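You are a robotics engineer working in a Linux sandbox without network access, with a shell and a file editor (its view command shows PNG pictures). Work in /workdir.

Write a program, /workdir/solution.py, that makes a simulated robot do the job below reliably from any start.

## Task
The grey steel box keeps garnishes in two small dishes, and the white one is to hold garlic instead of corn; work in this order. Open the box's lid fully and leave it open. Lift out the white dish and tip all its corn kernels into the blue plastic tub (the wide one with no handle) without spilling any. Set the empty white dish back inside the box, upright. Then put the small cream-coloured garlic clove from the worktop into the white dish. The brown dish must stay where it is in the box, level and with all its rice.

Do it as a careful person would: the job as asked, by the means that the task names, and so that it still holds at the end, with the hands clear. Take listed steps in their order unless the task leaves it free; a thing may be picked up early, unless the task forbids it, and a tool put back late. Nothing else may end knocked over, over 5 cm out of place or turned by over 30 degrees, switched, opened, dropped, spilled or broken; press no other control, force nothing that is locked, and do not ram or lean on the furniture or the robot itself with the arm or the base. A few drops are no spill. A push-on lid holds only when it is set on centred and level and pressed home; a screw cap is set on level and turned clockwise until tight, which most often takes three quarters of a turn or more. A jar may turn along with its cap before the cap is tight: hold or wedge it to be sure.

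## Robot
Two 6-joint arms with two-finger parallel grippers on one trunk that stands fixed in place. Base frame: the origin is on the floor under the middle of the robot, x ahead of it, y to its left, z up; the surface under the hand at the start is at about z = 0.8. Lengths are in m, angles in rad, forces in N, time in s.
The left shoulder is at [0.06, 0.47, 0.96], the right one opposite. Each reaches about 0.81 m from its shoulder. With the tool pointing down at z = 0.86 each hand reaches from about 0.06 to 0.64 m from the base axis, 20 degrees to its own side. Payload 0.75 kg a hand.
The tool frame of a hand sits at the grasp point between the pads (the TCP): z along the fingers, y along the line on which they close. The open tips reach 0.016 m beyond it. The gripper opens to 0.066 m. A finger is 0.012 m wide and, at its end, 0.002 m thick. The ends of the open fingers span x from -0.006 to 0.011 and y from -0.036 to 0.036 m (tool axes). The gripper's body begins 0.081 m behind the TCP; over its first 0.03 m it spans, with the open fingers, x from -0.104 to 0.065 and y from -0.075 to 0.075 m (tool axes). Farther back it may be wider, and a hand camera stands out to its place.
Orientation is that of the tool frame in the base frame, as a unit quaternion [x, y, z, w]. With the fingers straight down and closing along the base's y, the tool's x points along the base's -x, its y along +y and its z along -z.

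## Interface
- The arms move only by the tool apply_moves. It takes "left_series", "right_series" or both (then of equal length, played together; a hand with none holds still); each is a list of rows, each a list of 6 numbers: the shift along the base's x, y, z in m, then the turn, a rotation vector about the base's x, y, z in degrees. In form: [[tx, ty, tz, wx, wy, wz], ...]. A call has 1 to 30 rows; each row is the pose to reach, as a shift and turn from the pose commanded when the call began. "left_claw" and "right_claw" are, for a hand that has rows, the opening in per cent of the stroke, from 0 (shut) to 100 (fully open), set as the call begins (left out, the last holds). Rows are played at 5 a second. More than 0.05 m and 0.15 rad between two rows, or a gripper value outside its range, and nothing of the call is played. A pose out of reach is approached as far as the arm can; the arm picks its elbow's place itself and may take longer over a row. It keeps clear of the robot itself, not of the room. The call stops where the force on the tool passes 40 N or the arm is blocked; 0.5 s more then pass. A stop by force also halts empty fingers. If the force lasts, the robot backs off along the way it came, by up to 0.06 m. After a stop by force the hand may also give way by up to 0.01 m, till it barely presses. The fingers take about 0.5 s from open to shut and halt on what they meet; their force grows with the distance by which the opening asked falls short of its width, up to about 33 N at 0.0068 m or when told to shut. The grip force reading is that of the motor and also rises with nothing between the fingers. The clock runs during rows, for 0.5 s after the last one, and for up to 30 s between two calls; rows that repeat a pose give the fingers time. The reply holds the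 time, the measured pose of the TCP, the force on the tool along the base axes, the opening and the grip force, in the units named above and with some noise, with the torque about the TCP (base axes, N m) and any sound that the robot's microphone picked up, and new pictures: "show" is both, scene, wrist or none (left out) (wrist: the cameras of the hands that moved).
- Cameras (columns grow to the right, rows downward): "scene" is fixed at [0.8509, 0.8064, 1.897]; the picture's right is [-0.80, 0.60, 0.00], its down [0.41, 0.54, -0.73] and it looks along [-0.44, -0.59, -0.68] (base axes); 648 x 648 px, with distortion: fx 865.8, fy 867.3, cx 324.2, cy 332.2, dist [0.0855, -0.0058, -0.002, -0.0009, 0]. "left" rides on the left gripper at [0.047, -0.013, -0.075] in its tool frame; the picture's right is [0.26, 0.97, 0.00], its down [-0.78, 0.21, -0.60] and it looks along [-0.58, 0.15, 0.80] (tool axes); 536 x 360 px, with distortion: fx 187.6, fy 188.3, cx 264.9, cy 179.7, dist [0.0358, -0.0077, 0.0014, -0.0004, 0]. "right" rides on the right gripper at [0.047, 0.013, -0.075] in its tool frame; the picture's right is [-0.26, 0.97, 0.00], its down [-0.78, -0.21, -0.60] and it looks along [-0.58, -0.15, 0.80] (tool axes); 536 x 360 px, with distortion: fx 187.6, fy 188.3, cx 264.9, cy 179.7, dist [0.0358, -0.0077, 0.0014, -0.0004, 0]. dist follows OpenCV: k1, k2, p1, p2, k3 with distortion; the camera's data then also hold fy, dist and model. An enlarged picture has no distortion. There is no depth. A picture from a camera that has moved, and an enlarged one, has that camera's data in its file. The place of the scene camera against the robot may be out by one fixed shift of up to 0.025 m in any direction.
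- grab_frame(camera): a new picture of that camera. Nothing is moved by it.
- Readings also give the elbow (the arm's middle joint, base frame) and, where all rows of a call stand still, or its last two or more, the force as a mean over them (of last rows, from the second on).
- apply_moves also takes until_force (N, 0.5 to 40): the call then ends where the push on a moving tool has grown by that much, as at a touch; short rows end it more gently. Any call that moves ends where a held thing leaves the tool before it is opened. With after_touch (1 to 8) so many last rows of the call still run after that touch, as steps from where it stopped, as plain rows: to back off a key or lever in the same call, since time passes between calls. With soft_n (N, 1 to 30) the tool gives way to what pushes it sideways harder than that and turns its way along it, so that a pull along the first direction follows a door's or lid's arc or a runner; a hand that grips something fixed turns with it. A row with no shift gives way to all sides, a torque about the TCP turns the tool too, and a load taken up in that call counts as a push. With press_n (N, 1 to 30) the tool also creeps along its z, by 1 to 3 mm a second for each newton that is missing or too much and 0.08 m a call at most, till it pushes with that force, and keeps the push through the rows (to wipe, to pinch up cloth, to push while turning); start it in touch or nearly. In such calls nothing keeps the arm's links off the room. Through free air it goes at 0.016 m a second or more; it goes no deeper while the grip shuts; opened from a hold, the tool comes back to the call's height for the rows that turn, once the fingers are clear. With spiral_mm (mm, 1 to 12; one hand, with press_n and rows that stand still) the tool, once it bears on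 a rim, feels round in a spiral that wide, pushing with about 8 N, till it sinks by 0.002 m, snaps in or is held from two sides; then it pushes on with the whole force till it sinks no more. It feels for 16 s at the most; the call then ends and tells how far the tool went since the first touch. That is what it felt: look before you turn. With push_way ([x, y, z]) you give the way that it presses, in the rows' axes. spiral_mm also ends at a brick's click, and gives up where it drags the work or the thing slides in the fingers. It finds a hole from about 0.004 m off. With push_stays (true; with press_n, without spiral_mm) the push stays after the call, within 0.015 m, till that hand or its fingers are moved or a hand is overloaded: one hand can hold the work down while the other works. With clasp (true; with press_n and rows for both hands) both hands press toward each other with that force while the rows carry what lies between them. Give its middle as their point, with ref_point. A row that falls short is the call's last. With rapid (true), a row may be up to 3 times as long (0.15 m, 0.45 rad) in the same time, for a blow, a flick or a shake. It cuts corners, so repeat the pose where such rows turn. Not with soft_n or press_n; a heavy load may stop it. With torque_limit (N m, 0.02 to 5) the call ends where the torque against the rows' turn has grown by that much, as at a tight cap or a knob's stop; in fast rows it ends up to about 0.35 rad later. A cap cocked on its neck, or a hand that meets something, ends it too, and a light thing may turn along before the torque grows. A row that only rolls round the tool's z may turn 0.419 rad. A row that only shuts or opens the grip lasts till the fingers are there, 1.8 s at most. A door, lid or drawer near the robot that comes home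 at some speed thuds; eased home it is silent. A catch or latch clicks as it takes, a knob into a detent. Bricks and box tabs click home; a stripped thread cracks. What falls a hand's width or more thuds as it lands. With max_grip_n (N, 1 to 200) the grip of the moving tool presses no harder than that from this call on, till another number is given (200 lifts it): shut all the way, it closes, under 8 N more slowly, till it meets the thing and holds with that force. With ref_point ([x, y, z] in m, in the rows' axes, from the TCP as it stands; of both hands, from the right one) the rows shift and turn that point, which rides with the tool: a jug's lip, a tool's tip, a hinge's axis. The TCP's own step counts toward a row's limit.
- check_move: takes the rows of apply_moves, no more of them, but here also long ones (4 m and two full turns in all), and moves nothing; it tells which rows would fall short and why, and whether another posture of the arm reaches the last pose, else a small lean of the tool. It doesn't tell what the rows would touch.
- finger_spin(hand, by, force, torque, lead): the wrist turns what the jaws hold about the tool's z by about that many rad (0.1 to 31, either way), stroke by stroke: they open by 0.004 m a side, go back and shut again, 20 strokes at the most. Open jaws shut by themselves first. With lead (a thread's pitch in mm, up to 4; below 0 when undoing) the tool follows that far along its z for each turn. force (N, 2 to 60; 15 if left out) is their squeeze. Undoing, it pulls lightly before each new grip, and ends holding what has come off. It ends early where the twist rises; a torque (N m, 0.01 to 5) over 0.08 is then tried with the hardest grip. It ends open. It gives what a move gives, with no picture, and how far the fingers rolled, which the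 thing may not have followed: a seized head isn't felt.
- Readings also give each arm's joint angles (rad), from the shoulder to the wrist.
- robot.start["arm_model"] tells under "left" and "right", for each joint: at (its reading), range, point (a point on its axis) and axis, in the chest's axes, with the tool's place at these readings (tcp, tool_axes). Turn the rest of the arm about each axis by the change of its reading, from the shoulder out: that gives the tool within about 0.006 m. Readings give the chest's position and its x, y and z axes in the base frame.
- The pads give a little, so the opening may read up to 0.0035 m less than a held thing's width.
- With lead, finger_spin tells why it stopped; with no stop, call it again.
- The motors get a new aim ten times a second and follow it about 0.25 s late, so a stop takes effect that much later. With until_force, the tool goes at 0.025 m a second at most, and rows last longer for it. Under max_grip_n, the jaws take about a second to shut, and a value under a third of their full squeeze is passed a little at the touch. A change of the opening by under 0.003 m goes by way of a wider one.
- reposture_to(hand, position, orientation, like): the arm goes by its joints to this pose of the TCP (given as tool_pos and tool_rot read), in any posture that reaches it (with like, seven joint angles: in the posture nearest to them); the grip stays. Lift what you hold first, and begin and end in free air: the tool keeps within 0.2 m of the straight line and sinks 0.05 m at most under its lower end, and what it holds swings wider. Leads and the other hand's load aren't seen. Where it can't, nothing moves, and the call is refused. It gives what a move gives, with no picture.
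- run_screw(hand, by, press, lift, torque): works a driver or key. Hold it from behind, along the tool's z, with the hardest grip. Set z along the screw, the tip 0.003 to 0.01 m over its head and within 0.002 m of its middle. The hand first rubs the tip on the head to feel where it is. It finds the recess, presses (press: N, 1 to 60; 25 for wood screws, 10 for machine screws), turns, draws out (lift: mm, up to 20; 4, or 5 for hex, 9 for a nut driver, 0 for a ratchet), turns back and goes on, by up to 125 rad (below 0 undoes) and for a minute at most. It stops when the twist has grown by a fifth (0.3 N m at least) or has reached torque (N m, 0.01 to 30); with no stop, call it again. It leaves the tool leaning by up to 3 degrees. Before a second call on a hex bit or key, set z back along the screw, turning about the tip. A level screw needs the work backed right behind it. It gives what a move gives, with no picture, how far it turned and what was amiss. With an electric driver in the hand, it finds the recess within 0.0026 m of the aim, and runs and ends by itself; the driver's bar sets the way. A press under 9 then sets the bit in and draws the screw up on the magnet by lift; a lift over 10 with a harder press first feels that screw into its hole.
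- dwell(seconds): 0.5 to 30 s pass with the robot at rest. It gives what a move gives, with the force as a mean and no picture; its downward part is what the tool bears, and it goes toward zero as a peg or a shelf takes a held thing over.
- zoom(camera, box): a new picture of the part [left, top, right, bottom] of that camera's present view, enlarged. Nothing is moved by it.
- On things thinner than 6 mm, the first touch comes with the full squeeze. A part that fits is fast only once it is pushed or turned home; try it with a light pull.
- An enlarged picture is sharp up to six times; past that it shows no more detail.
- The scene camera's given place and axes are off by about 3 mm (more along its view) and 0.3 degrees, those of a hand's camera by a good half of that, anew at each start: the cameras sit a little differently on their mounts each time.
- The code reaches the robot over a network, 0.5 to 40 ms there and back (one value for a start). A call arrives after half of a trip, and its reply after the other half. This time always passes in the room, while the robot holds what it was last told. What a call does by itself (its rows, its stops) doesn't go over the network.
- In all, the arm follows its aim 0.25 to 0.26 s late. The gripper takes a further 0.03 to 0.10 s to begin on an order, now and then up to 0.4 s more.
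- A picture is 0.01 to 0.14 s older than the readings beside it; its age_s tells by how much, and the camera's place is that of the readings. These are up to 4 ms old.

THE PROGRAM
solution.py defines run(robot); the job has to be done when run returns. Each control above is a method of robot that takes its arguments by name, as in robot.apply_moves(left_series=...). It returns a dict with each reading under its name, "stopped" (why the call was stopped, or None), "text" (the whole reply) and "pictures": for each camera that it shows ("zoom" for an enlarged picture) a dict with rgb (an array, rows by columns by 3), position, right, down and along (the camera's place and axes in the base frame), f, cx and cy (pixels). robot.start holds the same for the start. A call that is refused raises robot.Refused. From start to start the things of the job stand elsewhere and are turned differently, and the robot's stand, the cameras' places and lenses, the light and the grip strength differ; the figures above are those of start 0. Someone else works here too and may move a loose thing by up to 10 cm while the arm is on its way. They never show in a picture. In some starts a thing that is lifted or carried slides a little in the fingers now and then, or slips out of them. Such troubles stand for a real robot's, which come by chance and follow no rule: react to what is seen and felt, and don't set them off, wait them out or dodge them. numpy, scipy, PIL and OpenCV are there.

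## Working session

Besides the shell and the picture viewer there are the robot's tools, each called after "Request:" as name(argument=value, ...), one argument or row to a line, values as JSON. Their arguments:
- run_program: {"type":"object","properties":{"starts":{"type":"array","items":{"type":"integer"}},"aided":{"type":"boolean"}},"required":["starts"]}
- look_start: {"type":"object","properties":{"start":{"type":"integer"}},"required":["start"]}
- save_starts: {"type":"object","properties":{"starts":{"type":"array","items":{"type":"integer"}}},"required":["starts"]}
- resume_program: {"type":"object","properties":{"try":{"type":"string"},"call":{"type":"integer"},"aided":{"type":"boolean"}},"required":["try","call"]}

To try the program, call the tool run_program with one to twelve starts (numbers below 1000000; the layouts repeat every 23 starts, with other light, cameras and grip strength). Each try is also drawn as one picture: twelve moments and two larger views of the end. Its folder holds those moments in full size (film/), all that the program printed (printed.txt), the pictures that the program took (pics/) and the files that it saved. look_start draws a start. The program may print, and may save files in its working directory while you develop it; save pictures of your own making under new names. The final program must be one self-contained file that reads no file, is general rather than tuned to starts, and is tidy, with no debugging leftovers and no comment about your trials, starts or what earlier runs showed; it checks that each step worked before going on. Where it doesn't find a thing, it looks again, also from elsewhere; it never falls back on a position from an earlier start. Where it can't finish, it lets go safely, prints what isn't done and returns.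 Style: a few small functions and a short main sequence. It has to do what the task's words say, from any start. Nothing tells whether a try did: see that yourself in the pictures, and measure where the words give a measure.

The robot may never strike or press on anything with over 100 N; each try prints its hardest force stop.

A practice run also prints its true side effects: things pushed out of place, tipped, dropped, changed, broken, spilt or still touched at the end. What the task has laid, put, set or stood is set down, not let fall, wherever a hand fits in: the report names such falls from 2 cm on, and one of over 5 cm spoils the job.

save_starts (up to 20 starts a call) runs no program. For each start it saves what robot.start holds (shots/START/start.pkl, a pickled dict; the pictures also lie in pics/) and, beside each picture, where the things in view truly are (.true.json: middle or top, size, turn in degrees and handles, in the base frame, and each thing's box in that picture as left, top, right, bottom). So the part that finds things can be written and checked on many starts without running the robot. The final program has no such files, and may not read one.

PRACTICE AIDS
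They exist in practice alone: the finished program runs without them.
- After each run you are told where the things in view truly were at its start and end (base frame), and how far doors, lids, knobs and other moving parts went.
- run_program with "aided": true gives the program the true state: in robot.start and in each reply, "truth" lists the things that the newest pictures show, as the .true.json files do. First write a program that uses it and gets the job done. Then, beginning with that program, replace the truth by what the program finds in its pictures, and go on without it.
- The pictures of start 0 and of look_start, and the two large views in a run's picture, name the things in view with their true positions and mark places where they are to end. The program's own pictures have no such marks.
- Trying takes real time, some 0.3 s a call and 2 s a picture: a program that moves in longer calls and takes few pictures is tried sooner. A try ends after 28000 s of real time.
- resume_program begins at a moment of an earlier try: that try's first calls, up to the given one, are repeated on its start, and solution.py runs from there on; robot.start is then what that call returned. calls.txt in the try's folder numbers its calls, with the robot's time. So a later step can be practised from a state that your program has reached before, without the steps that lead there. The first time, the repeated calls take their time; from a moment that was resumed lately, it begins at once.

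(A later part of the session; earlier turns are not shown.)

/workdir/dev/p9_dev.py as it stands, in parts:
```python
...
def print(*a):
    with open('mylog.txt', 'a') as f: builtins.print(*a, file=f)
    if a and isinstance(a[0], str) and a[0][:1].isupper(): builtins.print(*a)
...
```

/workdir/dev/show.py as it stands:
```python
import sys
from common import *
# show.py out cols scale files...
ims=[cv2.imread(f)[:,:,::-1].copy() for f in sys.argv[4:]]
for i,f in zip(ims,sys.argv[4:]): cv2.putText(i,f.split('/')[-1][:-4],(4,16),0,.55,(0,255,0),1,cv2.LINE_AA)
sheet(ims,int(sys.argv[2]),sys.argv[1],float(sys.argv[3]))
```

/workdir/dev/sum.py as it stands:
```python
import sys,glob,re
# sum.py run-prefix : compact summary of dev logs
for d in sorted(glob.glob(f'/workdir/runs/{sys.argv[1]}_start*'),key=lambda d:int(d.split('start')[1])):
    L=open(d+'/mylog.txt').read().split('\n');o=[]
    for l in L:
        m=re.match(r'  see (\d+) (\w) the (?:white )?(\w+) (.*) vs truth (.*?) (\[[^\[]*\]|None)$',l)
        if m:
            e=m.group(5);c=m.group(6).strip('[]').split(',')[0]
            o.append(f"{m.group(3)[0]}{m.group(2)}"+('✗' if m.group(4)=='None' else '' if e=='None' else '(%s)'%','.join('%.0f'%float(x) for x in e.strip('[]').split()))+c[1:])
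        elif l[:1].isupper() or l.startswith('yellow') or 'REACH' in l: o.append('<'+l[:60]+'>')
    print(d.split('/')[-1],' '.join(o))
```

Request:
run_program(
  starts=[0],
  aided=true,
)

```text
start 0: the program ran to its end; ended at 177 s after 93 calls; force stops 0; side effects: none; picture: runs/012_start0/film.png
truly, at the start (base frame, m): cash box lid middle [0.429, -0.12, 0.873], turned to -0.0 degrees (shut 0.0, open 100.0); plastic tub middle [0.366, 0.185, 0.845], turned -7.0 degrees; garlic clove middle [0.289, -0.1, 0.807], turned -147.0 degrees; cash box hook middle [0.331, -0.131, 0.834], turned to 80.0 degrees (shut 0.0, open 80.0); cash box middle [0.43, -0.12, 0.832], turned -90.0 degrees; press lever middle [0.65, -0.1, 0.997], turned to 115.0 degrees (shut -14.0, open 115.0); kitchen scale tare button middle [0.544, 0.365, 0.819], slid to -0.0 (shut 0.0, open 0.002)
truly, at the end (base frame, m): cash box lid middle [0.548, -0.12, 0.953], turned to 100.0 degrees (shut 0.0, open 100.0); dip dish middle [0.435, -0.062, 0.819], turned -93.0 degrees; plastic tub middle [0.366, 0.185, 0.845], turned -7.0 degrees; cash box top [0.434, -0.12, 0.804], turned -90.0 degrees; garlic clove middle [0.438, -0.064, 0.819], turned 22.0 degrees; dip dish middle [0.435, -0.18, 0.819], turned -90.0 degrees; cash box hook middle [0.335, -0.131, 0.834], turned to 80.0 degrees (shut 0.0, open 80.0); plastic cup middle [0.57, -0.45, 0.854], turned -90.0 degrees; kitchen scale tare button middle [0.544, 0.365, 0.819], slid to -0.0 (shut 0.0, open 0.002); cash box middle [0.434, -0.12, 0.832], turned -90.0 degrees; press plate middle [0.647, 0.215, 0.933], turned to 105.0 degrees (shut 0.0, open 105.0); enamel mug middle [0.57, -0.59, 0.84], turned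 -70.0 degrees; kitchen scale middle [0.63, 0.42, 0.809], turned -90.0 degrees
truly, parts that move: cash box lid turns from 0 (shut) to 100 (open) degrees: -0 at the start, -0 to 100 on the way, 100 at the end; cash box hook turns from 0 (shut) to 80 (open) degrees: 80 at the start, 80 to 80 on the way, 80 at the end; press lever turns from -14 (shut) to 115 (open) degrees: 115 at the start, 115 to 115 on the way, 115 at the end; kitchen scale tare button slides from 0 (shut) to 2 (open) mm: -0 at the start, -0 to -0 on the way, -0 at the end; press plate turns from 0 (shut) to 105 (open) degrees: 105 at the start, 105 to 105 on the way, 105 at the end
```

```bash
cd /workdir; python dev/sum.py 012
```

```text
012_start0 bl(4,-4,-3).19 bl(2,-5,-2).21 br(4,8,-5).2 br(5,5,-0).22 cl(-1,-6,-10).31 dl(-5,-4,5).56 tl(1,-5,-4).64 dl(-5,-6,5).49 dl(-3,-4,5).46 dl(-3,-3,3).48 tl(0,-2,-2).73 dl(-5,-5,4).64 <yellow 0.0> gl(2,-7,-0).32 gr(-1,10,-6).27 gr(-0,8,-6).23 gr(-1,4,-8).25 dr(-3,5,1).62 dr(-2,4,-2).64 dr(-4,3,0).55 gr(7,6,-12).21
```

Request:
run_program(
  starts=[2,4,10,7,16,20,15,22],
  aided=true,
)

```text
start 2: the program ran to its end; ended at 209 s after 109 calls; force stops 0; side effects: none; picture: runs/013_start2/film.png
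truly, at the start (base frame, m): cash box lid middle [0.479, -0.12, 0.873], turned to -0.0 degrees (shut 0.0, open 100.0); plastic tub middle [0.47, 0.133, 0.845], turned 62.0 degrees; garlic clove middle [0.302, 0.097, 0.807], turned -144.0 degrees; cash box hook middle [0.381, -0.131, 0.834], turned to 80.0 degrees (shut 0.0, open 80.0); cash box middle [0.48, -0.12, 0.832], turned -90.0 degrees
truly, at the end (base frame, m): cash box lid middle [0.596, -0.119, 0.953], turned to 100.0 degrees (shut 0.0, open 100.0); dip dish middle [0.483, -0.058, 0.819], turned -81.0 degrees; plastic tub middle [0.47, 0.133, 0.845], turned 62.0 degrees; garlic clove middle [0.484, -0.06, 0.818], turned -79.0 degrees; dip dish middle [0.483, -0.179, 0.819], turned -90.0 degrees; cash box hook middle [0.383, -0.13, 0.834], turned to 80.0 degrees (shut 0.0, open 80.0); plastic cup middle [0.62, -0.45, 0.854], turned -90.0 degrees; cash box middle [0.483, -0.119, 0.832], turned -90.0 degrees
truly, parts that move: cash box lid turns from 0 (shut) to 100 (open) degrees: -0 at the start, -0 to 100 on the way, 100 at the end; cash box hook turns from 0 (shut) to 80 (open) degrees: 80 at the start, 80 to 80 on the way, 80 at the end; kitchen scale tare button slides from 0 (shut) to 2 (open) mm: -0 at the start, -0 to -0 on the way, -0 at the end; press lever turns from -14 (shut) to 115 (open) degrees: 115 at the start, 115 to 115 on the way, 115 at the end; press plate turns from 0 (shut) to 105 (open) degrees: 105 at the start, 105 to 105 on the way, 105 at the end
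Trouble: the garlic is no longer where it was

start 4: the program ran to its end; ended at 72 s after 46 calls; force stops 0; side effects: none; picture: runs/013_start4/film.png
truly, at the start (base frame, m): cash box lid middle [0.429, -0.07, 0.873], turned to -0.0 degrees (shut 0.0, open 100.0); plastic tub middle [0.394, 0.143, 0.845], turned 1.0 degrees; garlic clove middle [0.266, 0.031, 0.807], turned -11.0 degrees; cash box hook middle [0.331, -0.081, 0.834], turned to 80.0 degrees (shut 0.0, open 80.0); cash box middle [0.43, -0.07, 0.832], turned -90.0 degrees; press lever middle [0.65, -0.05, 0.997], turned to 115.0 degrees (shut -14.0, open 115.0)
truly, at the end (base frame, m): cash box lid middle [0.429, -0.07, 0.873], turned to -0.0 degrees (shut 0.0, open 100.0); plastic tub middle [0.394, 0.143, 0.845], turned 1.0 degrees; garlic clove middle [0.266, 0.031, 0.807], turned -11.0 degrees; plastic cup middle [0.57, -0.4, 0.854], turned -90.0 degrees; kitchen scale tare button middle [0.544, 0.415, 0.819], slid to -0.0 (shut 0.0, open 0.002); press plate middle [0.647, 0.265, 0.933], turned to 105.0 degrees (shut 0.0, open 105.0); cash box hook middle [0.331, -0.081, 0.834], turned to 80.0 degrees (shut 0.0, open 80.0); enamel mug middle [0.57, -0.54, 0.84], turned -70.0 degrees; cash box middle [0.43, -0.07, 0.832], turned -90.0 degrees; kitchen scale middle [0.63, 0.47, 0.809], turned -90.0 degrees
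truly, parts that move: cash box lid turns from 0 (shut) to 100 (open) degrees: -0 at the start, -0 to -0 on the way, -0 at the end; cash box hook turns from 0 (shut) to 80 (open) degrees: 80 at the start, 80 to 80 on the way, 80 at the end; press lever turns from -14 (shut) to 115 (open) degrees: 115 at the start, 115 to 115 on the way, 115 at the end; kitchen scale tare button slides from 0 (shut) to 2 (open) mm: -0 at the start, -0 to -0 on the way, -0 at the end; press plate turns from 0 (shut) to 105 (open) degrees: 105 at the start, 105 to 105 on the way, 105 at the end
Trouble: the box was not found
Trouble: the box was not found
Trouble: the box was not found
Not done: open the lid; empty the white dish into the tub; put the garlic into the white dish

start 10: the program ran to its end; ended at 176 s after 93 calls; force stops 0; side effects: none; picture: runs/013_start10/film.png
truly, at the start (base frame, m): cash box lid middle [0.429, -0.17, 0.873], turned to -0.0 degrees (shut 0.0, open 100.0); plastic tub middle [0.451, 0.193, 0.845], turned -93.0 degrees; garlic clove middle [0.253, 0.08, 0.807], turned -1.0 degrees; cash box hook middle [0.331, -0.181, 0.834], turned to 80.0 degrees (shut 0.0, open 80.0); cash box middle [0.43, -0.17, 0.832], turned -90.0 degrees; press lever middle [0.65, -0.15, 0.997], turned to 115.0 degrees (shut -14.0, open 115.0); kitchen scale tare button middle [0.544, 0.315, 0.819], slid to -0.0 (shut 0.0, open 0.002)
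truly, at the end (base frame, m): cash box lid middle [0.536, -0.162, 0.953], turned to 100.0 degrees (shut 0.0, open 100.0); dip dish middle [0.426, -0.105, 0.819], turned -89.0 degrees; plastic tub middle [0.451, 0.193, 0.845], turned -93.0 degrees; cash box top [0.423, -0.164, 0.804], turned -89.0 degrees; garlic clove middle [0.423, -0.107, 0.818], turned -122.0 degrees; dip dish middle [0.424, -0.225, 0.819], turned -89.0 degrees; cash box hook middle [0.324, -0.176, 0.834], turned to 80.0 degrees (shut 0.0, open 80.0); kitchen scale tare button middle [0.544, 0.315, 0.819], slid to -0.0 (shut 0.0, open 0.002); cash box middle [0.423, -0.164, 0.832], turned -89.0 degrees; plastic cup middle [0.57, -0.5, 0.854], turned -90.0 degrees; press lever middle [0.65, -0.15, 0.997], turned to 115.0 degrees (shut -14.0, open 115.0); kitchen scale middle [0.63, 0.37, 0.809], turned -90.0 degrees; press plate middle [0.647, 0.165, 0.933], turned to 105.0 degrees (shut 0.0, open 105.0); enamel mug middle [0.57, -0.64, 0.84], turned -70.0 degrees
truly, parts that move: cash box lid turns from 0 (shut) to 100 (open) degrees: -0 at the start, -0 to 100 on the way, 100 at the end; cash box hook turns from 0 (shut) to 80 (open) degrees: 80 at the start, 80 to 80 on the way, 80 at the end; press lever turns from -14 (shut) to 115 (open) degrees: 115 at the start, 115 to 115 on the way, 115 at the end; kitchen scale tare button slides from 0 (shut) to 2 (open) mm: -0 at the start, -0 to -0 on the way, -0 at the end; press plate turns from 0 (shut) to 105 (open) degrees: 105 at the start, 105 to 105 on the way, 105 at the end

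start 7: the program ran to its end; ended at 174 s after 93 calls; force stops 0; side effects: none; picture: runs/013_start7/film.png
truly, at the start (base frame, m): cash box lid middle [0.429, -0.07, 0.873], turned to -0.0 degrees (shut 0.0, open 100.0); plastic tub middle [0.308, 0.249, 0.845], turned -85.0 degrees; garlic clove middle [0.278, 0.128, 0.807], turned -91.0 degrees; cash box hook middle [0.331, -0.081, 0.834], turned to 80.0 degrees (shut 0.0, open 80.0); cash box middle [0.43, -0.07, 0.832], turned -90.0 degrees; press lever middle [0.65, -0.05, 0.997], turned to 115.0 degrees (shut -14.0, open 115.0); press plate middle [0.647, 0.265, 0.933], turned to 105.0 degrees (shut 0.0, open 105.0)
truly, at the end (base frame, m): cash box lid middle [0.548, -0.072, 0.953], turned to 100.0 degrees (shut 0.0, open 100.0); dip dish middle [0.432, -0.021, 0.819], turned -85.0 degrees; plastic tub middle [0.308, 0.249, 0.845], turned -85.0 degrees; cash box top [0.434, -0.073, 0.804], turned -90.0 degrees; garlic clove middle [0.428, -0.026, 0.818], turned -128.0 degrees; dip dish middle [0.435, -0.133, 0.819], turned -90.0 degrees; plastic cup middle [0.57, -0.4, 0.854], turned -90.0 degrees; cash box hook middle [0.335, -0.084, 0.834], turned to 80.0 degrees (shut 0.0, open 80.0); press plate middle [0.647, 0.265, 0.933], turned to 105.0 degrees (shut 0.0, open 105.0); enamel mug middle [0.57, -0.54, 0.84], turned -70.0 degrees; cash box middle [0.434, -0.073, 0.832], turned -90.0 degrees; kitchen scale middle [0.63, 0.47, 0.809], turned -90.0 degrees
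truly, parts that move: cash box lid turns from 0 (shut) to 100 (open) degrees: -0 at the start, -0 to 100 on the way, 100 at the end; cash box hook turns from 0 (shut) to 80 (open) degrees: 80 at the start, 80 to 80 on the way, 80 at the end; press lever turns from -14 (shut) to 115 (open) degrees: 115 at the start, 115 to 115 on the way, 115 at the end; press plate turns from 0 (shut) to 105 (open) degrees: 105 at the start, 105 to 105 on the way, 105 at the end; kitchen scale tare button slides from 0 (shut) to 2 (open) mm: -0 at the start, -0 to -0 on the way, -0 at the end

start 16: the program ran to its end; ended at 180 s after 94 calls; force stops 0; side effects: dish tipped; dish was dropped, not set down; picture: runs/013_start16/film.png
truly, at the start (base frame, m): cash box lid middle [0.429, -0.12, 0.873], turned to -0.0 degrees (shut 0.0, open 100.0); plastic tub middle [0.434, 0.171, 0.845], turned -60.0 degrees; garlic clove middle [0.303, -0.099, 0.807], turned -74.0 degrees; cash box hook middle [0.331, -0.131, 0.834], turned to 80.0 degrees (shut 0.0, open 80.0); cash box middle [0.43, -0.12, 0.832], turned -90.0 degrees; press lever middle [0.65, -0.1, 0.997], turned to 115.0 degrees (shut -14.0, open 115.0); press plate middle [0.647, 0.215, 0.933], turned to 105.0 degrees (shut 0.0, open 105.0)
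truly, at the end (base frame, m): cash box lid middle [0.53, -0.112, 0.953], turned to 100.0 degrees (shut 0.0, open 100.0); dip dish middle [0.409, -0.077, 0.819], turned -14.0 degrees; plastic tub middle [0.434, 0.171, 0.845], turned -60.0 degrees; cash box top [0.417, -0.111, 0.804], turned -91.0 degrees; garlic clove middle [0.303, -0.099, 0.807], turned -74.0 degrees; dip dish middle [0.417, -0.172, 0.819], turned -90.0 degrees; cash box hook middle [0.317, -0.12, 0.834], turned to 80.0 degrees (shut 0.0, open 80.0); plastic cup middle [0.57, -0.45, 0.854], turned -90.0 degrees; cash box middle [0.417, -0.111, 0.832], turned -91.0 degrees; press plate middle [0.647, 0.215, 0.933], turned to 105.0 degrees (shut 0.0, open 105.0); enamel mug middle [0.57, -0.59, 0.84], turned -70.0 degrees
truly, parts that move: cash box lid turns from 0 (shut) to 100 (open) degrees: -0 at the start, -0 to 100 on the way, 100 at the end; cash box hook turns from 0 (shut) to 80 (open) degrees: 80 at the start, 80 to 80 on the way, 80 at the end; press lever turns from -14 (shut) to 115 (open) degrees: 115 at the start, 115 to 115 on the way, 115 at the end; press plate turns from 0 (shut) to 105 (open) degrees: 105 at the start, 105 to 105 on the way, 105 at the end; kitchen scale tare button slides from 0 (shut) to 2 (open) mm: -0 at the start, -0 to -0 on the way, -0 at the end
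Trouble: the left hand was stopped (stopped in row 20 (left hand): the held thing left the tool; the commanded pose is now the measured one)
Trouble: the dish's rim was missed
Trouble: the dish's rim was missed
Not done: empty the white dish into the tub; put the garlic into the white dish

start 20: the program ran to its end; ended at 182 s after 92 calls; force stops 0; side effects: none; picture: runs/013_start20/film.png
truly, at the start (base frame, m): cash box lid middle [0.429, -0.02, 0.873], turned to -0.0 degrees (shut 0.0, open 100.0); plastic tub middle [0.458, 0.303, 0.845], turned -170.0 degrees; garlic clove middle [0.271, 0.045, 0.807], turned 113.0 degrees; cash box hook middle [0.331, -0.031, 0.834], turned to 80.0 degrees (shut 0.0, open 80.0); cash box middle [0.43, -0.02, 0.832], turned -90.0 degrees; press lever middle [0.65, 0.0, 0.997], turned to 115.0 degrees (shut -14.0, open 115.0); press plate middle [0.647, 0.315, 0.933], turned to 105.0 degrees (shut 0.0, open 105.0)
truly, at the end (base frame, m): cash box lid middle [0.547, -0.015, 0.953], turned to 100.0 degrees (shut 0.0, open 100.0); dip dish middle [0.433, 0.04, 0.819], turned -90.0 degrees; plastic tub middle [0.458, 0.303, 0.845], turned -170.0 degrees; cash box top [0.434, -0.016, 0.804], turned -90.0 degrees; garlic clove middle [0.44, 0.046, 0.819], turned -27.0 degrees; dip dish middle [0.435, -0.076, 0.819], turned -90.0 degrees; plastic cup middle [0.57, -0.35, 0.854], turned -90.0 degrees; press plate middle [0.647, 0.315, 0.933], turned to 105.0 degrees (shut 0.0, open 105.0); enamel mug middle [0.57, -0.49, 0.84], turned -70.0 degrees; cash box hook middle [0.335, -0.028, 0.834], turned to 80.0 degrees (shut 0.0, open 80.0)
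truly, parts that move: cash box lid turns from 0 (shut) to 100 (open) degrees: -0 at the start, -0 to 100 on the way, 100 at the end; cash box hook turns from 0 (shut) to 80 (open) degrees: 80 at the start, 80 to 80 on the way, 80 at the end; press lever turns from -14 (shut) to 115 (open) degrees: 115 at the start, 115 to 115 on the way, 115 at the end; press plate turns from 0 (shut) to 105 (open) degrees: 105 at the start, 105 to 105 on the way, 105 at the end; kitchen scale tare button slides from 0 (shut) to 2 (open) mm: -0 at the start, -0 to -0 on the way, -0 at the end

start 15: the program ran to its end; ended at 209 s after 109 calls; force stops 0; side effects: none; picture: runs/013_start15/film.png
truly, at the start (base frame, m): cash box lid middle [0.429, -0.17, 0.873], turned to -0.0 degrees (shut 0.0, open 100.0); plastic tub middle [0.32, 0.188, 0.845], turned -143.0 degrees; garlic clove middle [0.325, -0.006, 0.807], turned 134.0 degrees; cash box hook middle [0.331, -0.181, 0.834], turned to 80.0 degrees (shut 0.0, open 80.0); cash box middle [0.43, -0.17, 0.832], turned -90.0 degrees; press lever middle [0.65, -0.15, 0.997], turned to 115.0 degrees (shut -14.0, open 115.0); press plate middle [0.647, 0.165, 0.933], turned to 105.0 degrees (shut 0.0, open 105.0)
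truly, at the end (base frame, m): cash box lid middle [0.544, -0.168, 0.953], turned to 100.0 degrees (shut 0.0, open 100.0); dip dish middle [0.424, -0.118, 0.819], turned -96.0 degrees; plastic tub middle [0.32, 0.188, 0.845], turned -143.0 degrees; cash box top [0.431, -0.168, 0.804], turned -90.0 degrees; garlic clove middle [0.416, -0.127, 0.818], turned -143.0 degrees; dip dish middle [0.431, -0.229, 0.819], turned -90.0 degrees; cash box hook middle [0.332, -0.179, 0.834], turned to 80.0 degrees (shut 0.0, open 80.0); cash box middle [0.431, -0.168, 0.832], turned -90.0 degrees; plastic cup middle [0.57, -0.5, 0.854], turned -90.0 degrees; kitchen scale tare button middle [0.544, 0.315, 0.819], slid to -0.0 (shut 0.0, open 0.002); press lever middle [0.65, -0.15, 0.997], turned to 115.0 degrees (shut -14.0, open 115.0); kitchen scale middle [0.63, 0.37, 0.809], turned -90.0 degrees; press plate middle [0.647, 0.165, 0.933], turned to 105.0 degrees (shut 0.0, open 105.0); enamel mug middle [0.57, -0.64, 0.84], turned -70.0 degrees
truly, parts that move: cash box lid turns from 0 (shut) to 100 (open) degrees: -0 at the start, -0 to 100 on the way, 100 at the end; cash box hook turns from 0 (shut) to 80 (open) degrees: 80 at the start, 80 to 80 on the way, 80 at the end; press lever turns from -14 (shut) to 115 (open) degrees: 115 at the start, 115 to 115 on the way, 115 at the end; press plate turns from 0 (shut) to 105 (open) degrees: 105 at the start, 105 to 105 on the way, 105 at the end; kitchen scale tare button slides from 0 (shut) to 2 (open) mm: -0 at the start, -0 to -0 on the way, -0 at the end
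Trouble: the garlic is no longer where it was

start 22: the program ran to its end; ended at 171 s after 94 calls; force stops 0; side effects: none; picture: runs/013_start22/film.png
truly, at the start (base frame, m): cash box lid middle [0.429, -0.07, 0.873], turned to -0.0 degrees (shut 0.0, open 100.0); plastic tub middle [0.372, 0.29, 0.845], turned -180.0 degrees; garlic clove middle [0.257, 0.211, 0.807], turned -158.0 degrees; cash box hook middle [0.331, -0.081, 0.834], turned to 80.0 degrees (shut 0.0, open 80.0); cash box middle [0.43, -0.07, 0.832], turned -90.0 degrees; press lever middle [0.65, -0.05, 0.997], turned to 115.0 degrees (shut -14.0, open 115.0); press plate middle [0.647, 0.265, 0.933], turned to 105.0 degrees (shut 0.0, open 105.0)
truly, at the end (base frame, m): cash box lid middle [0.539, -0.063, 0.953], turned to 100.0 degrees (shut 0.0, open 100.0); dip dish middle [0.428, -0.003, 0.819], turned -87.0 degrees; plastic tub middle [0.372, 0.29, 0.845], turned -180.0 degrees; cash box top [0.426, -0.063, 0.804], turned -90.0 degrees; garlic clove middle [0.427, -0.004, 0.819], turned 139.0 degrees; dip dish middle [0.426, -0.124, 0.819], turned -90.0 degrees; plastic cup middle [0.57, -0.4, 0.854], turned -90.0 degrees; press plate middle [0.647, 0.265, 0.933], turned to 105.0 degrees (shut 0.0, open 105.0); enamel mug middle [0.57, -0.54, 0.84], turned -70.0 degrees; cash box hook middle [0.327, -0.074, 0.834], turned to 80.0 degrees (shut 0.0, open 80.0); cash box middle [0.426, -0.063, 0.832], turned -90.0 degrees; kitchen scale middle [0.63, 0.47, 0.809], turned -90.0 degrees
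truly, parts that move: cash box lid turns from 0 (shut) to 100 (open) degrees: -0 at the start, -0 to 100 on the way, 100 at the end; cash box hook turns from 0 (shut) to 80 (open) degrees: 80 at the start, 80 to 80 on the way, 80 at the end; press lever turns from -14 (shut) to 115 (open) degrees: 115 at the start, 115 to 115 on the way, 115 at the end; press plate turns from 0 (shut) to 105 (open) degrees: 105 at the start, 105 to 105 on the way, 105 at the end; kitchen scale tare button slides from 0 (shut) to 2 (open) mm: -0 at the start, -0 to -0 on the way, -0 at the end
```

```bash
cd /workdir; python dev/sum.py 013 | cut -c1-520; cat > dev/tr.py <<'E'
import sys,pickle,numpy as np
# tr.py run name [from to]: calls at which a thing's true place changed
L=pickle.load(open(f'/workdir/runs/{sys.argv[1]}/log.pkl','rb'));last=None;o=[]
for i,(n,k,r) in enumerate(L):
    T=[t for t in r.get('truth',[]) if t['name']==sys.argv[2]]
    if not T: continue
    t=max(T,key=lambda t:t['centre'][1]);c=np.r_[t['centre'],t.get('tilt',0)/1000]
    if last is None or abs(c-last).max()>.0025: o.append(f"{i}:{t['centre']}t{t.get('tilt')}");last=c
print(sys.argv[1],' '.join(o).replace(', ',','))
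E
for s in 10 16 22 7; do python dev/tr.py 013_start$s 'cash box'; done;  python dev/tr.py 013_start16 'dip dish'; sed -n '38,62p' runs/013_start16/mylog.txt | cut -c1-150;  cd runs; python ../dev/show.py /tmp/a.png 3 1 $(ls 013_start4/v*.jpg | head -3) $(ls 013_start16/v*.jpg | tail -n +9 | head -9)
```

```text
013_start2 bl(-2,-8,-4).19 bl(-3,-10,0).18 br(4,-11,-9).09 br(15,-2,-9).09 br(4,1,-5).1 cl(-1,-14,-10).25 dl(-11,-8,7).5 tl(3,-10,-1).63 dl(-12,-7,7).54 dl(-4,-5,5).39 dl(-3,-3,4).46 tl(9,-10,-3).68 dl(-11,-8,6).6 <yellow 0.0> gl(9,-8,-8).25 gr(6,-14,-5).23 gr(8,-13,-6).28 gr✗one <Trouble: the garlic is no longer where it was> gl(9,-17,2).16 gr(3,-14,-1).17 gr(5,-9,-1).22 gr(5,-9,-1).2 dr(1,-8,0).68 dr(2,-8,-0).63 dr(-3,-10,1).6 gr(-0,-7,-6).21
013_start4 bl✗one bl✗one bl✗one bl✗one bl✗one <Trouble: the box was not found> bl✗one bl✗one bl✗one bl✗one bl✗one <Trouble: the box was not found> bl✗one bl✗one bl✗one bl✗one bl✗one <Trouble: the box was not found> <Not done: open the lid; empty the white dish into the tub; p>
013_start7 bl(1,3,-5).18 bl(3,4,-3).2 br(3,1,-4).18 br(6,-6,-2).23 cl(-7,0,-12).33 dl(-5,1,3).59 tl(-6,-5,-2).49 dl(-5,2,4).61 dl(-2,3,3).55 dl(-0,5,2).49 tl(-5,-5,-0).75 dl(-4,3,2).75 <yellow 0.0> gl(-6,5,-4).23 gr(7,9,-4).27 gr(3,6,-2).25 gr(-2,9,-2).3 dr(-7,5,3).63 dr(-7,6,2).67 dr(-4,0,4).55 gr(13,1,-7).26
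013_start10 bl(-11,-5,1).12 bl(-1,3,1).12 br(-4,8,-2).18 br(1,-1,1).17 cl(-17,-12,-4).33 dl(-12,0,9).49 tl(-8,-9,-1).64 dl(-12,1,10).46 dl(-1,3,13).33 dl(1,5,13).34 tl(2,-7,0).61 dl(-9,-0,9).56 <yellow 0.0> gl(-23,-14,-5).34 gr(-9,8,-1).28 gr(-5,15,-3).3 gr(-4,10,-2).34 dr(-5,4,5).48 dr(-5,2,4).54 dr(-7,3,6).53 gr(4,10,-10).32
013_start15 bl(13,-1,-7).19 bl(4,-2,-6).19 br(-3,10,-2).18 br(2,1,6).2 cl(-3,-8,-11).29 dl(-4,-0,1).58 tl(1,0,-6).53 dl(-3,-1,0).5 dl(-4,-0,-2).47 dl(-4,0,-2).55 tl(4,0,-2).7 dl(-2,-1,-0).67 <yellow 0.0> gl(8,3,-4).28 gr(-13,16,-5).3 gr(-13,11,-5).23 gr✗one <Trouble: the garlic is no longer where it was> gl(15,6,2).29 gr(-13,16,-4).22 gr(-14,3,-4).19 gr(-12,4,-5).25 gr(-7,0,-4).3 dr(-9,7,5).57 dr(-8,5,3).61 dr(-9,7,4).6 gr(-1,14,-11).29
013_start16 bl(3,7,-6).09 bl(10,11,-7).1 br(2,-10,-7).12 br(2,-0,-3).11 cl(-15,1,-7).3 dl(-4,12,2).55 tl(-4,1,-5).59 dl(-4,9,4).54 dl(2,13,4).41 dl(4,14,3).49 tl(-3,3,-3).68 <Trouble: the left hand was stopped (stopped in row 20 (left > tl(-4,2,-5).48 dl(3,5,-24).41 dl(7,11,-25).43 dl(9,17,-6).42 <Trouble: the dish's rim was missed> tl(-3,2,-5).47 dl(1,6,-24).41 dl(3,13,-25).44 dl(9,21,-3).39 <Trouble: the dish's rim was missed> <Not done: empty the white dish into the tub; put the garlic >
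013_start20 bl(6,-4,-4).17 bl(5,-3,-4).17 br(3,-7,-11).15 br(-1,3,-7).17 cl(4,5,-7).32 dl(2,-5,6).44 tl(0,-0,-5).62 dl(1,-6,4).42 dl(-3,-3,4).45 dl(-3,-2,3).51 tl(3,0,-3).7 dl(0,-5,3).6 <yellow 0.0> gl(10,-2,-5).27 gl(7,1,-4).29 gl(1,-2,-3).23 gl(1,-3,-3).36 dl(2,2,2).67 dl(0,1,1).67 dl(0,-5,3).54 gl(12,-3,-7).31
013_start22 bl(7,7,-5).19 bl(7,5,-4).19 br(-2,-7,-6).2 br(5,5,1).22 br(4,3,-1).22 cl(-4,6,-12).31 dl(-1,3,4).51 tl(-2,3,-1).64 dl(-1,2,4).5 dl(-0,8,4).49 dl(0,8,2).48 tl(2,2,-3).75 dl(-2,2,3).63 <yellow 0.0> gl(-12,26,-5).23 gl(6,6,-2).25 gl(3,3,-1).26 gl(3,2,-0).36 dl(-1,4,3).54 dl(-1,4,3).67 dl(-1,1,4).62 gl(5,1,-9).31
013_start16 27:[0.426,-0.068,0.819]t0 43:[0.428,-0.062,0.822]t8 44:[0.43,-0.051,0.911]t4 45:[0.408,0.227,0.929]t17 47:[0.429,0.146,0.927]t78 48:[0.407,0.164,0.946]t121 50:[0.405,0.169,0.943]t120 51:[0.434,0.155,0.926]t19 52:[0.413,-0.083,0.819]t180 72:[0.411,-0.08,0.819]t180 92:[0.409,-0.077,0.819]t180
38 l t78 to [ 0.3969 -0.035   0.8713] [-41.  15.  89.] err [-2.   2.3  6.7] F [ 4. -7.  6.] w 0.0201  
  see 39 l the white dish [ 0.4303 -0.0535  0.8068 -1.8552] vs truth [ 4.3 14.5  2.8] [0.49, 0.72, -0.66]
40 l t80 to [ 0.4001 -0.0288  0.8338] [-41.  15.  89.] err [-3.  -0.9 11.8] F [  8. -17.  10.] w 0.0192  
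41 l t80 to [ 0.4012 -0.0256  0.8338] [-41.  15.  89.] err [-4.2 -4.2 11.4] F [ 14. -27.  11.] w 0.0186  
42 l t81 to [ 0.4024 -0.0223  0.8338] [-41.  15.  89.] err [-5.7 -6.  11.8] F [ 13. -29.  11.] w 0.0185  
43 l t83 to [ 0.4024 -0.0223  0.8338] [-41.  15.  89.] err [-4.7 -1.5  7.8] F [  9. -19.  10.] w 0.002  
44 l t85 to [ 0.4024 -0.0223  0.9638] [-41.  15.  89.] err [ -3.5   4.6 -24.6] F [ -6.   7. -10.] w 0.0019  
best the tub (-0.00766938669738887, 110.57087441734097)
45 l t90 to [0.4216 0.1984 0.9768] [111.   0.  89.] err [-1.7  1.3 -9.5] F [ 18. -14.   2.] w 0.0019  
  see 46 l the tub [ 0.4313  0.1738  0.797  -1.0873] vs truth [-2.7  2.8 -3. ] [0.68, 0.85, -0.98]
47 l t94 to [0.4336 0.1637 0.9928] [111. -65.  89.] err [-0.6  1.5 -9. ] F [15. -8. -5.] w 0.0019  
48 l t98 to [0.4125 0.22   0.9726] [ 111. -107.   89.] err [-1.5 -0.3  7. ] F [ 3. -2.  6.] w 0.0019  
50 l t100 to [0.4125 0.22   0.9726] [ 111. -107.   89.] err [-3.   4.1  4.5] F [-9.  3.  8.] w 0.0019  
51 l t103 to [0.4483 0.1245 0.964 ] [111.   0.  89.] err [-2.   5.   1.9] F [-19.  16.  -8.] w 0.0021  
52 l t107 to [ 0.4024 -0.0223  0.9638] [-41.  15.  89.] err [ 5.7 29.  -4.1] F [-10.  13.  -7.] w 0.0 stopped in row 20 (left hand): the held thing le
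Trouble: the left hand was stopped (stopped in row 20 (left hand): the held thing left the tool; the commanded pose is now the measured one)
53 l t109 to [0.4081 0.0067 0.9597] [-12.  12.  89.] err [ 3.5  1.6 -9.8] F [ 18. -24.   4.] w 0.0199  
54 l t113 to [0.3  0.38 1.1 ] [-20.   0.   0.] err [ 5.7 -3.1 11.9] F [12. -5.  7.] w 0.0199  
55 r t114 to [ 0.3  -0.38  1.1 ] [20.  0.  0.] err [-0.6 -1.6  1.6] F [-1. -2. -3.] w 0.0369  
56 r t116 to [ 0.3  -0.38  1.1 ] [20.  0.  0.] err [-0.6 -1.5  1.7] F [-1. -1. -2.] w 0.0369  
57 l t118 to [0.4  0.22 1.11] [-36.   0. -36.] err [-0.1  1.7 11.3] F [-18.  13. -15.] w 0.0199  
58 l t120 to [0.4  0.22 1.11] [-36.   0. -36.] err [ 0.6  1.4 11.2] F [-7.  7. -5.] w 0.0657  
  see 59 l the tub [0.4305 0.1725 0.7948 0.4242] vs truth [-3.5  1.5 -5.2] [0.48, 0.55, -0.98]
60 l t124 to [ 0.4007 -0.0116  0.974 ] [-55.  20. -55.] err [1.4 4.6 7.5] F [-14.  20.  -5.] w 0.0657  
  see 61 l the white dish [ 0.4164 -0.0781  0.7805 -1.5378] vs truth [  3.4   4.9 -23.5] [0.41, 0.93, -0.71]Traceback (most recent call last):
  File "/workdir/dev/tr.py", line 7, in <module>
    t=max(T,key=lambda t:t['centre'][1]);c=np.r_[t['centre'],t.get('tilt',0)/1000]
  File "/workdir/dev/tr.py", line 7, in <lambda>
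    t=max(T,key=lambda t:t['centre'][1]);c=np.r_[t['centre'],t.get('tilt',0)/1000]
                         ~^^^^^^^^^^
KeyError: 'centre'
Traceback (most recent call last):
  File "/workdir/dev/tr.py", line 7, in <module>
    t=max(T,key=lambda t:t['centre'][1]);c=np.r_[t['centre'],t.get('tilt',0)/1000]
  File "/workdir/dev/tr.py", line 7, in <lambda>
    t=max(T,key=lambda t:t['centre'][1]);c=np.r_[t['centre'],t.get('tilt',0)/1000]
                         ~^^^^^^^^^^
KeyError: 'centre'
Traceback (most recent call last):
  File "/workdir/dev/tr.py", line 7, in <module>
    t=max(T,key=lambda t:t['centre'][1]);c=np.r_[t['centre'],t.get('tilt',0)/1000]
  File "/workdir/dev/tr.py", line 7, in <lambda>
    t=max(T,key=lambda t:t['centre'][1]);c=np.r_[t['centre'],t.get('tilt',0)/1000]
                         ~^^^^^^^^^^
KeyError: 'centre'
Traceback (most recent call last):
  File "/workdir/dev/tr.py", line 7, in <module>
    t=max(T,key=lambda t:t['centre'][1]);c=np.r_[t['centre'],t.get('tilt',0)/1000]
  File "/workdir/dev/tr.py", line 7, in <lambda>
    t=max(T,key=lambda t:t['centre'][1]);c=np.r_[t['centre'],t.get('tilt',0)/1000]
                         ~^^^^^^^^^^
KeyError: 'centre'
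```

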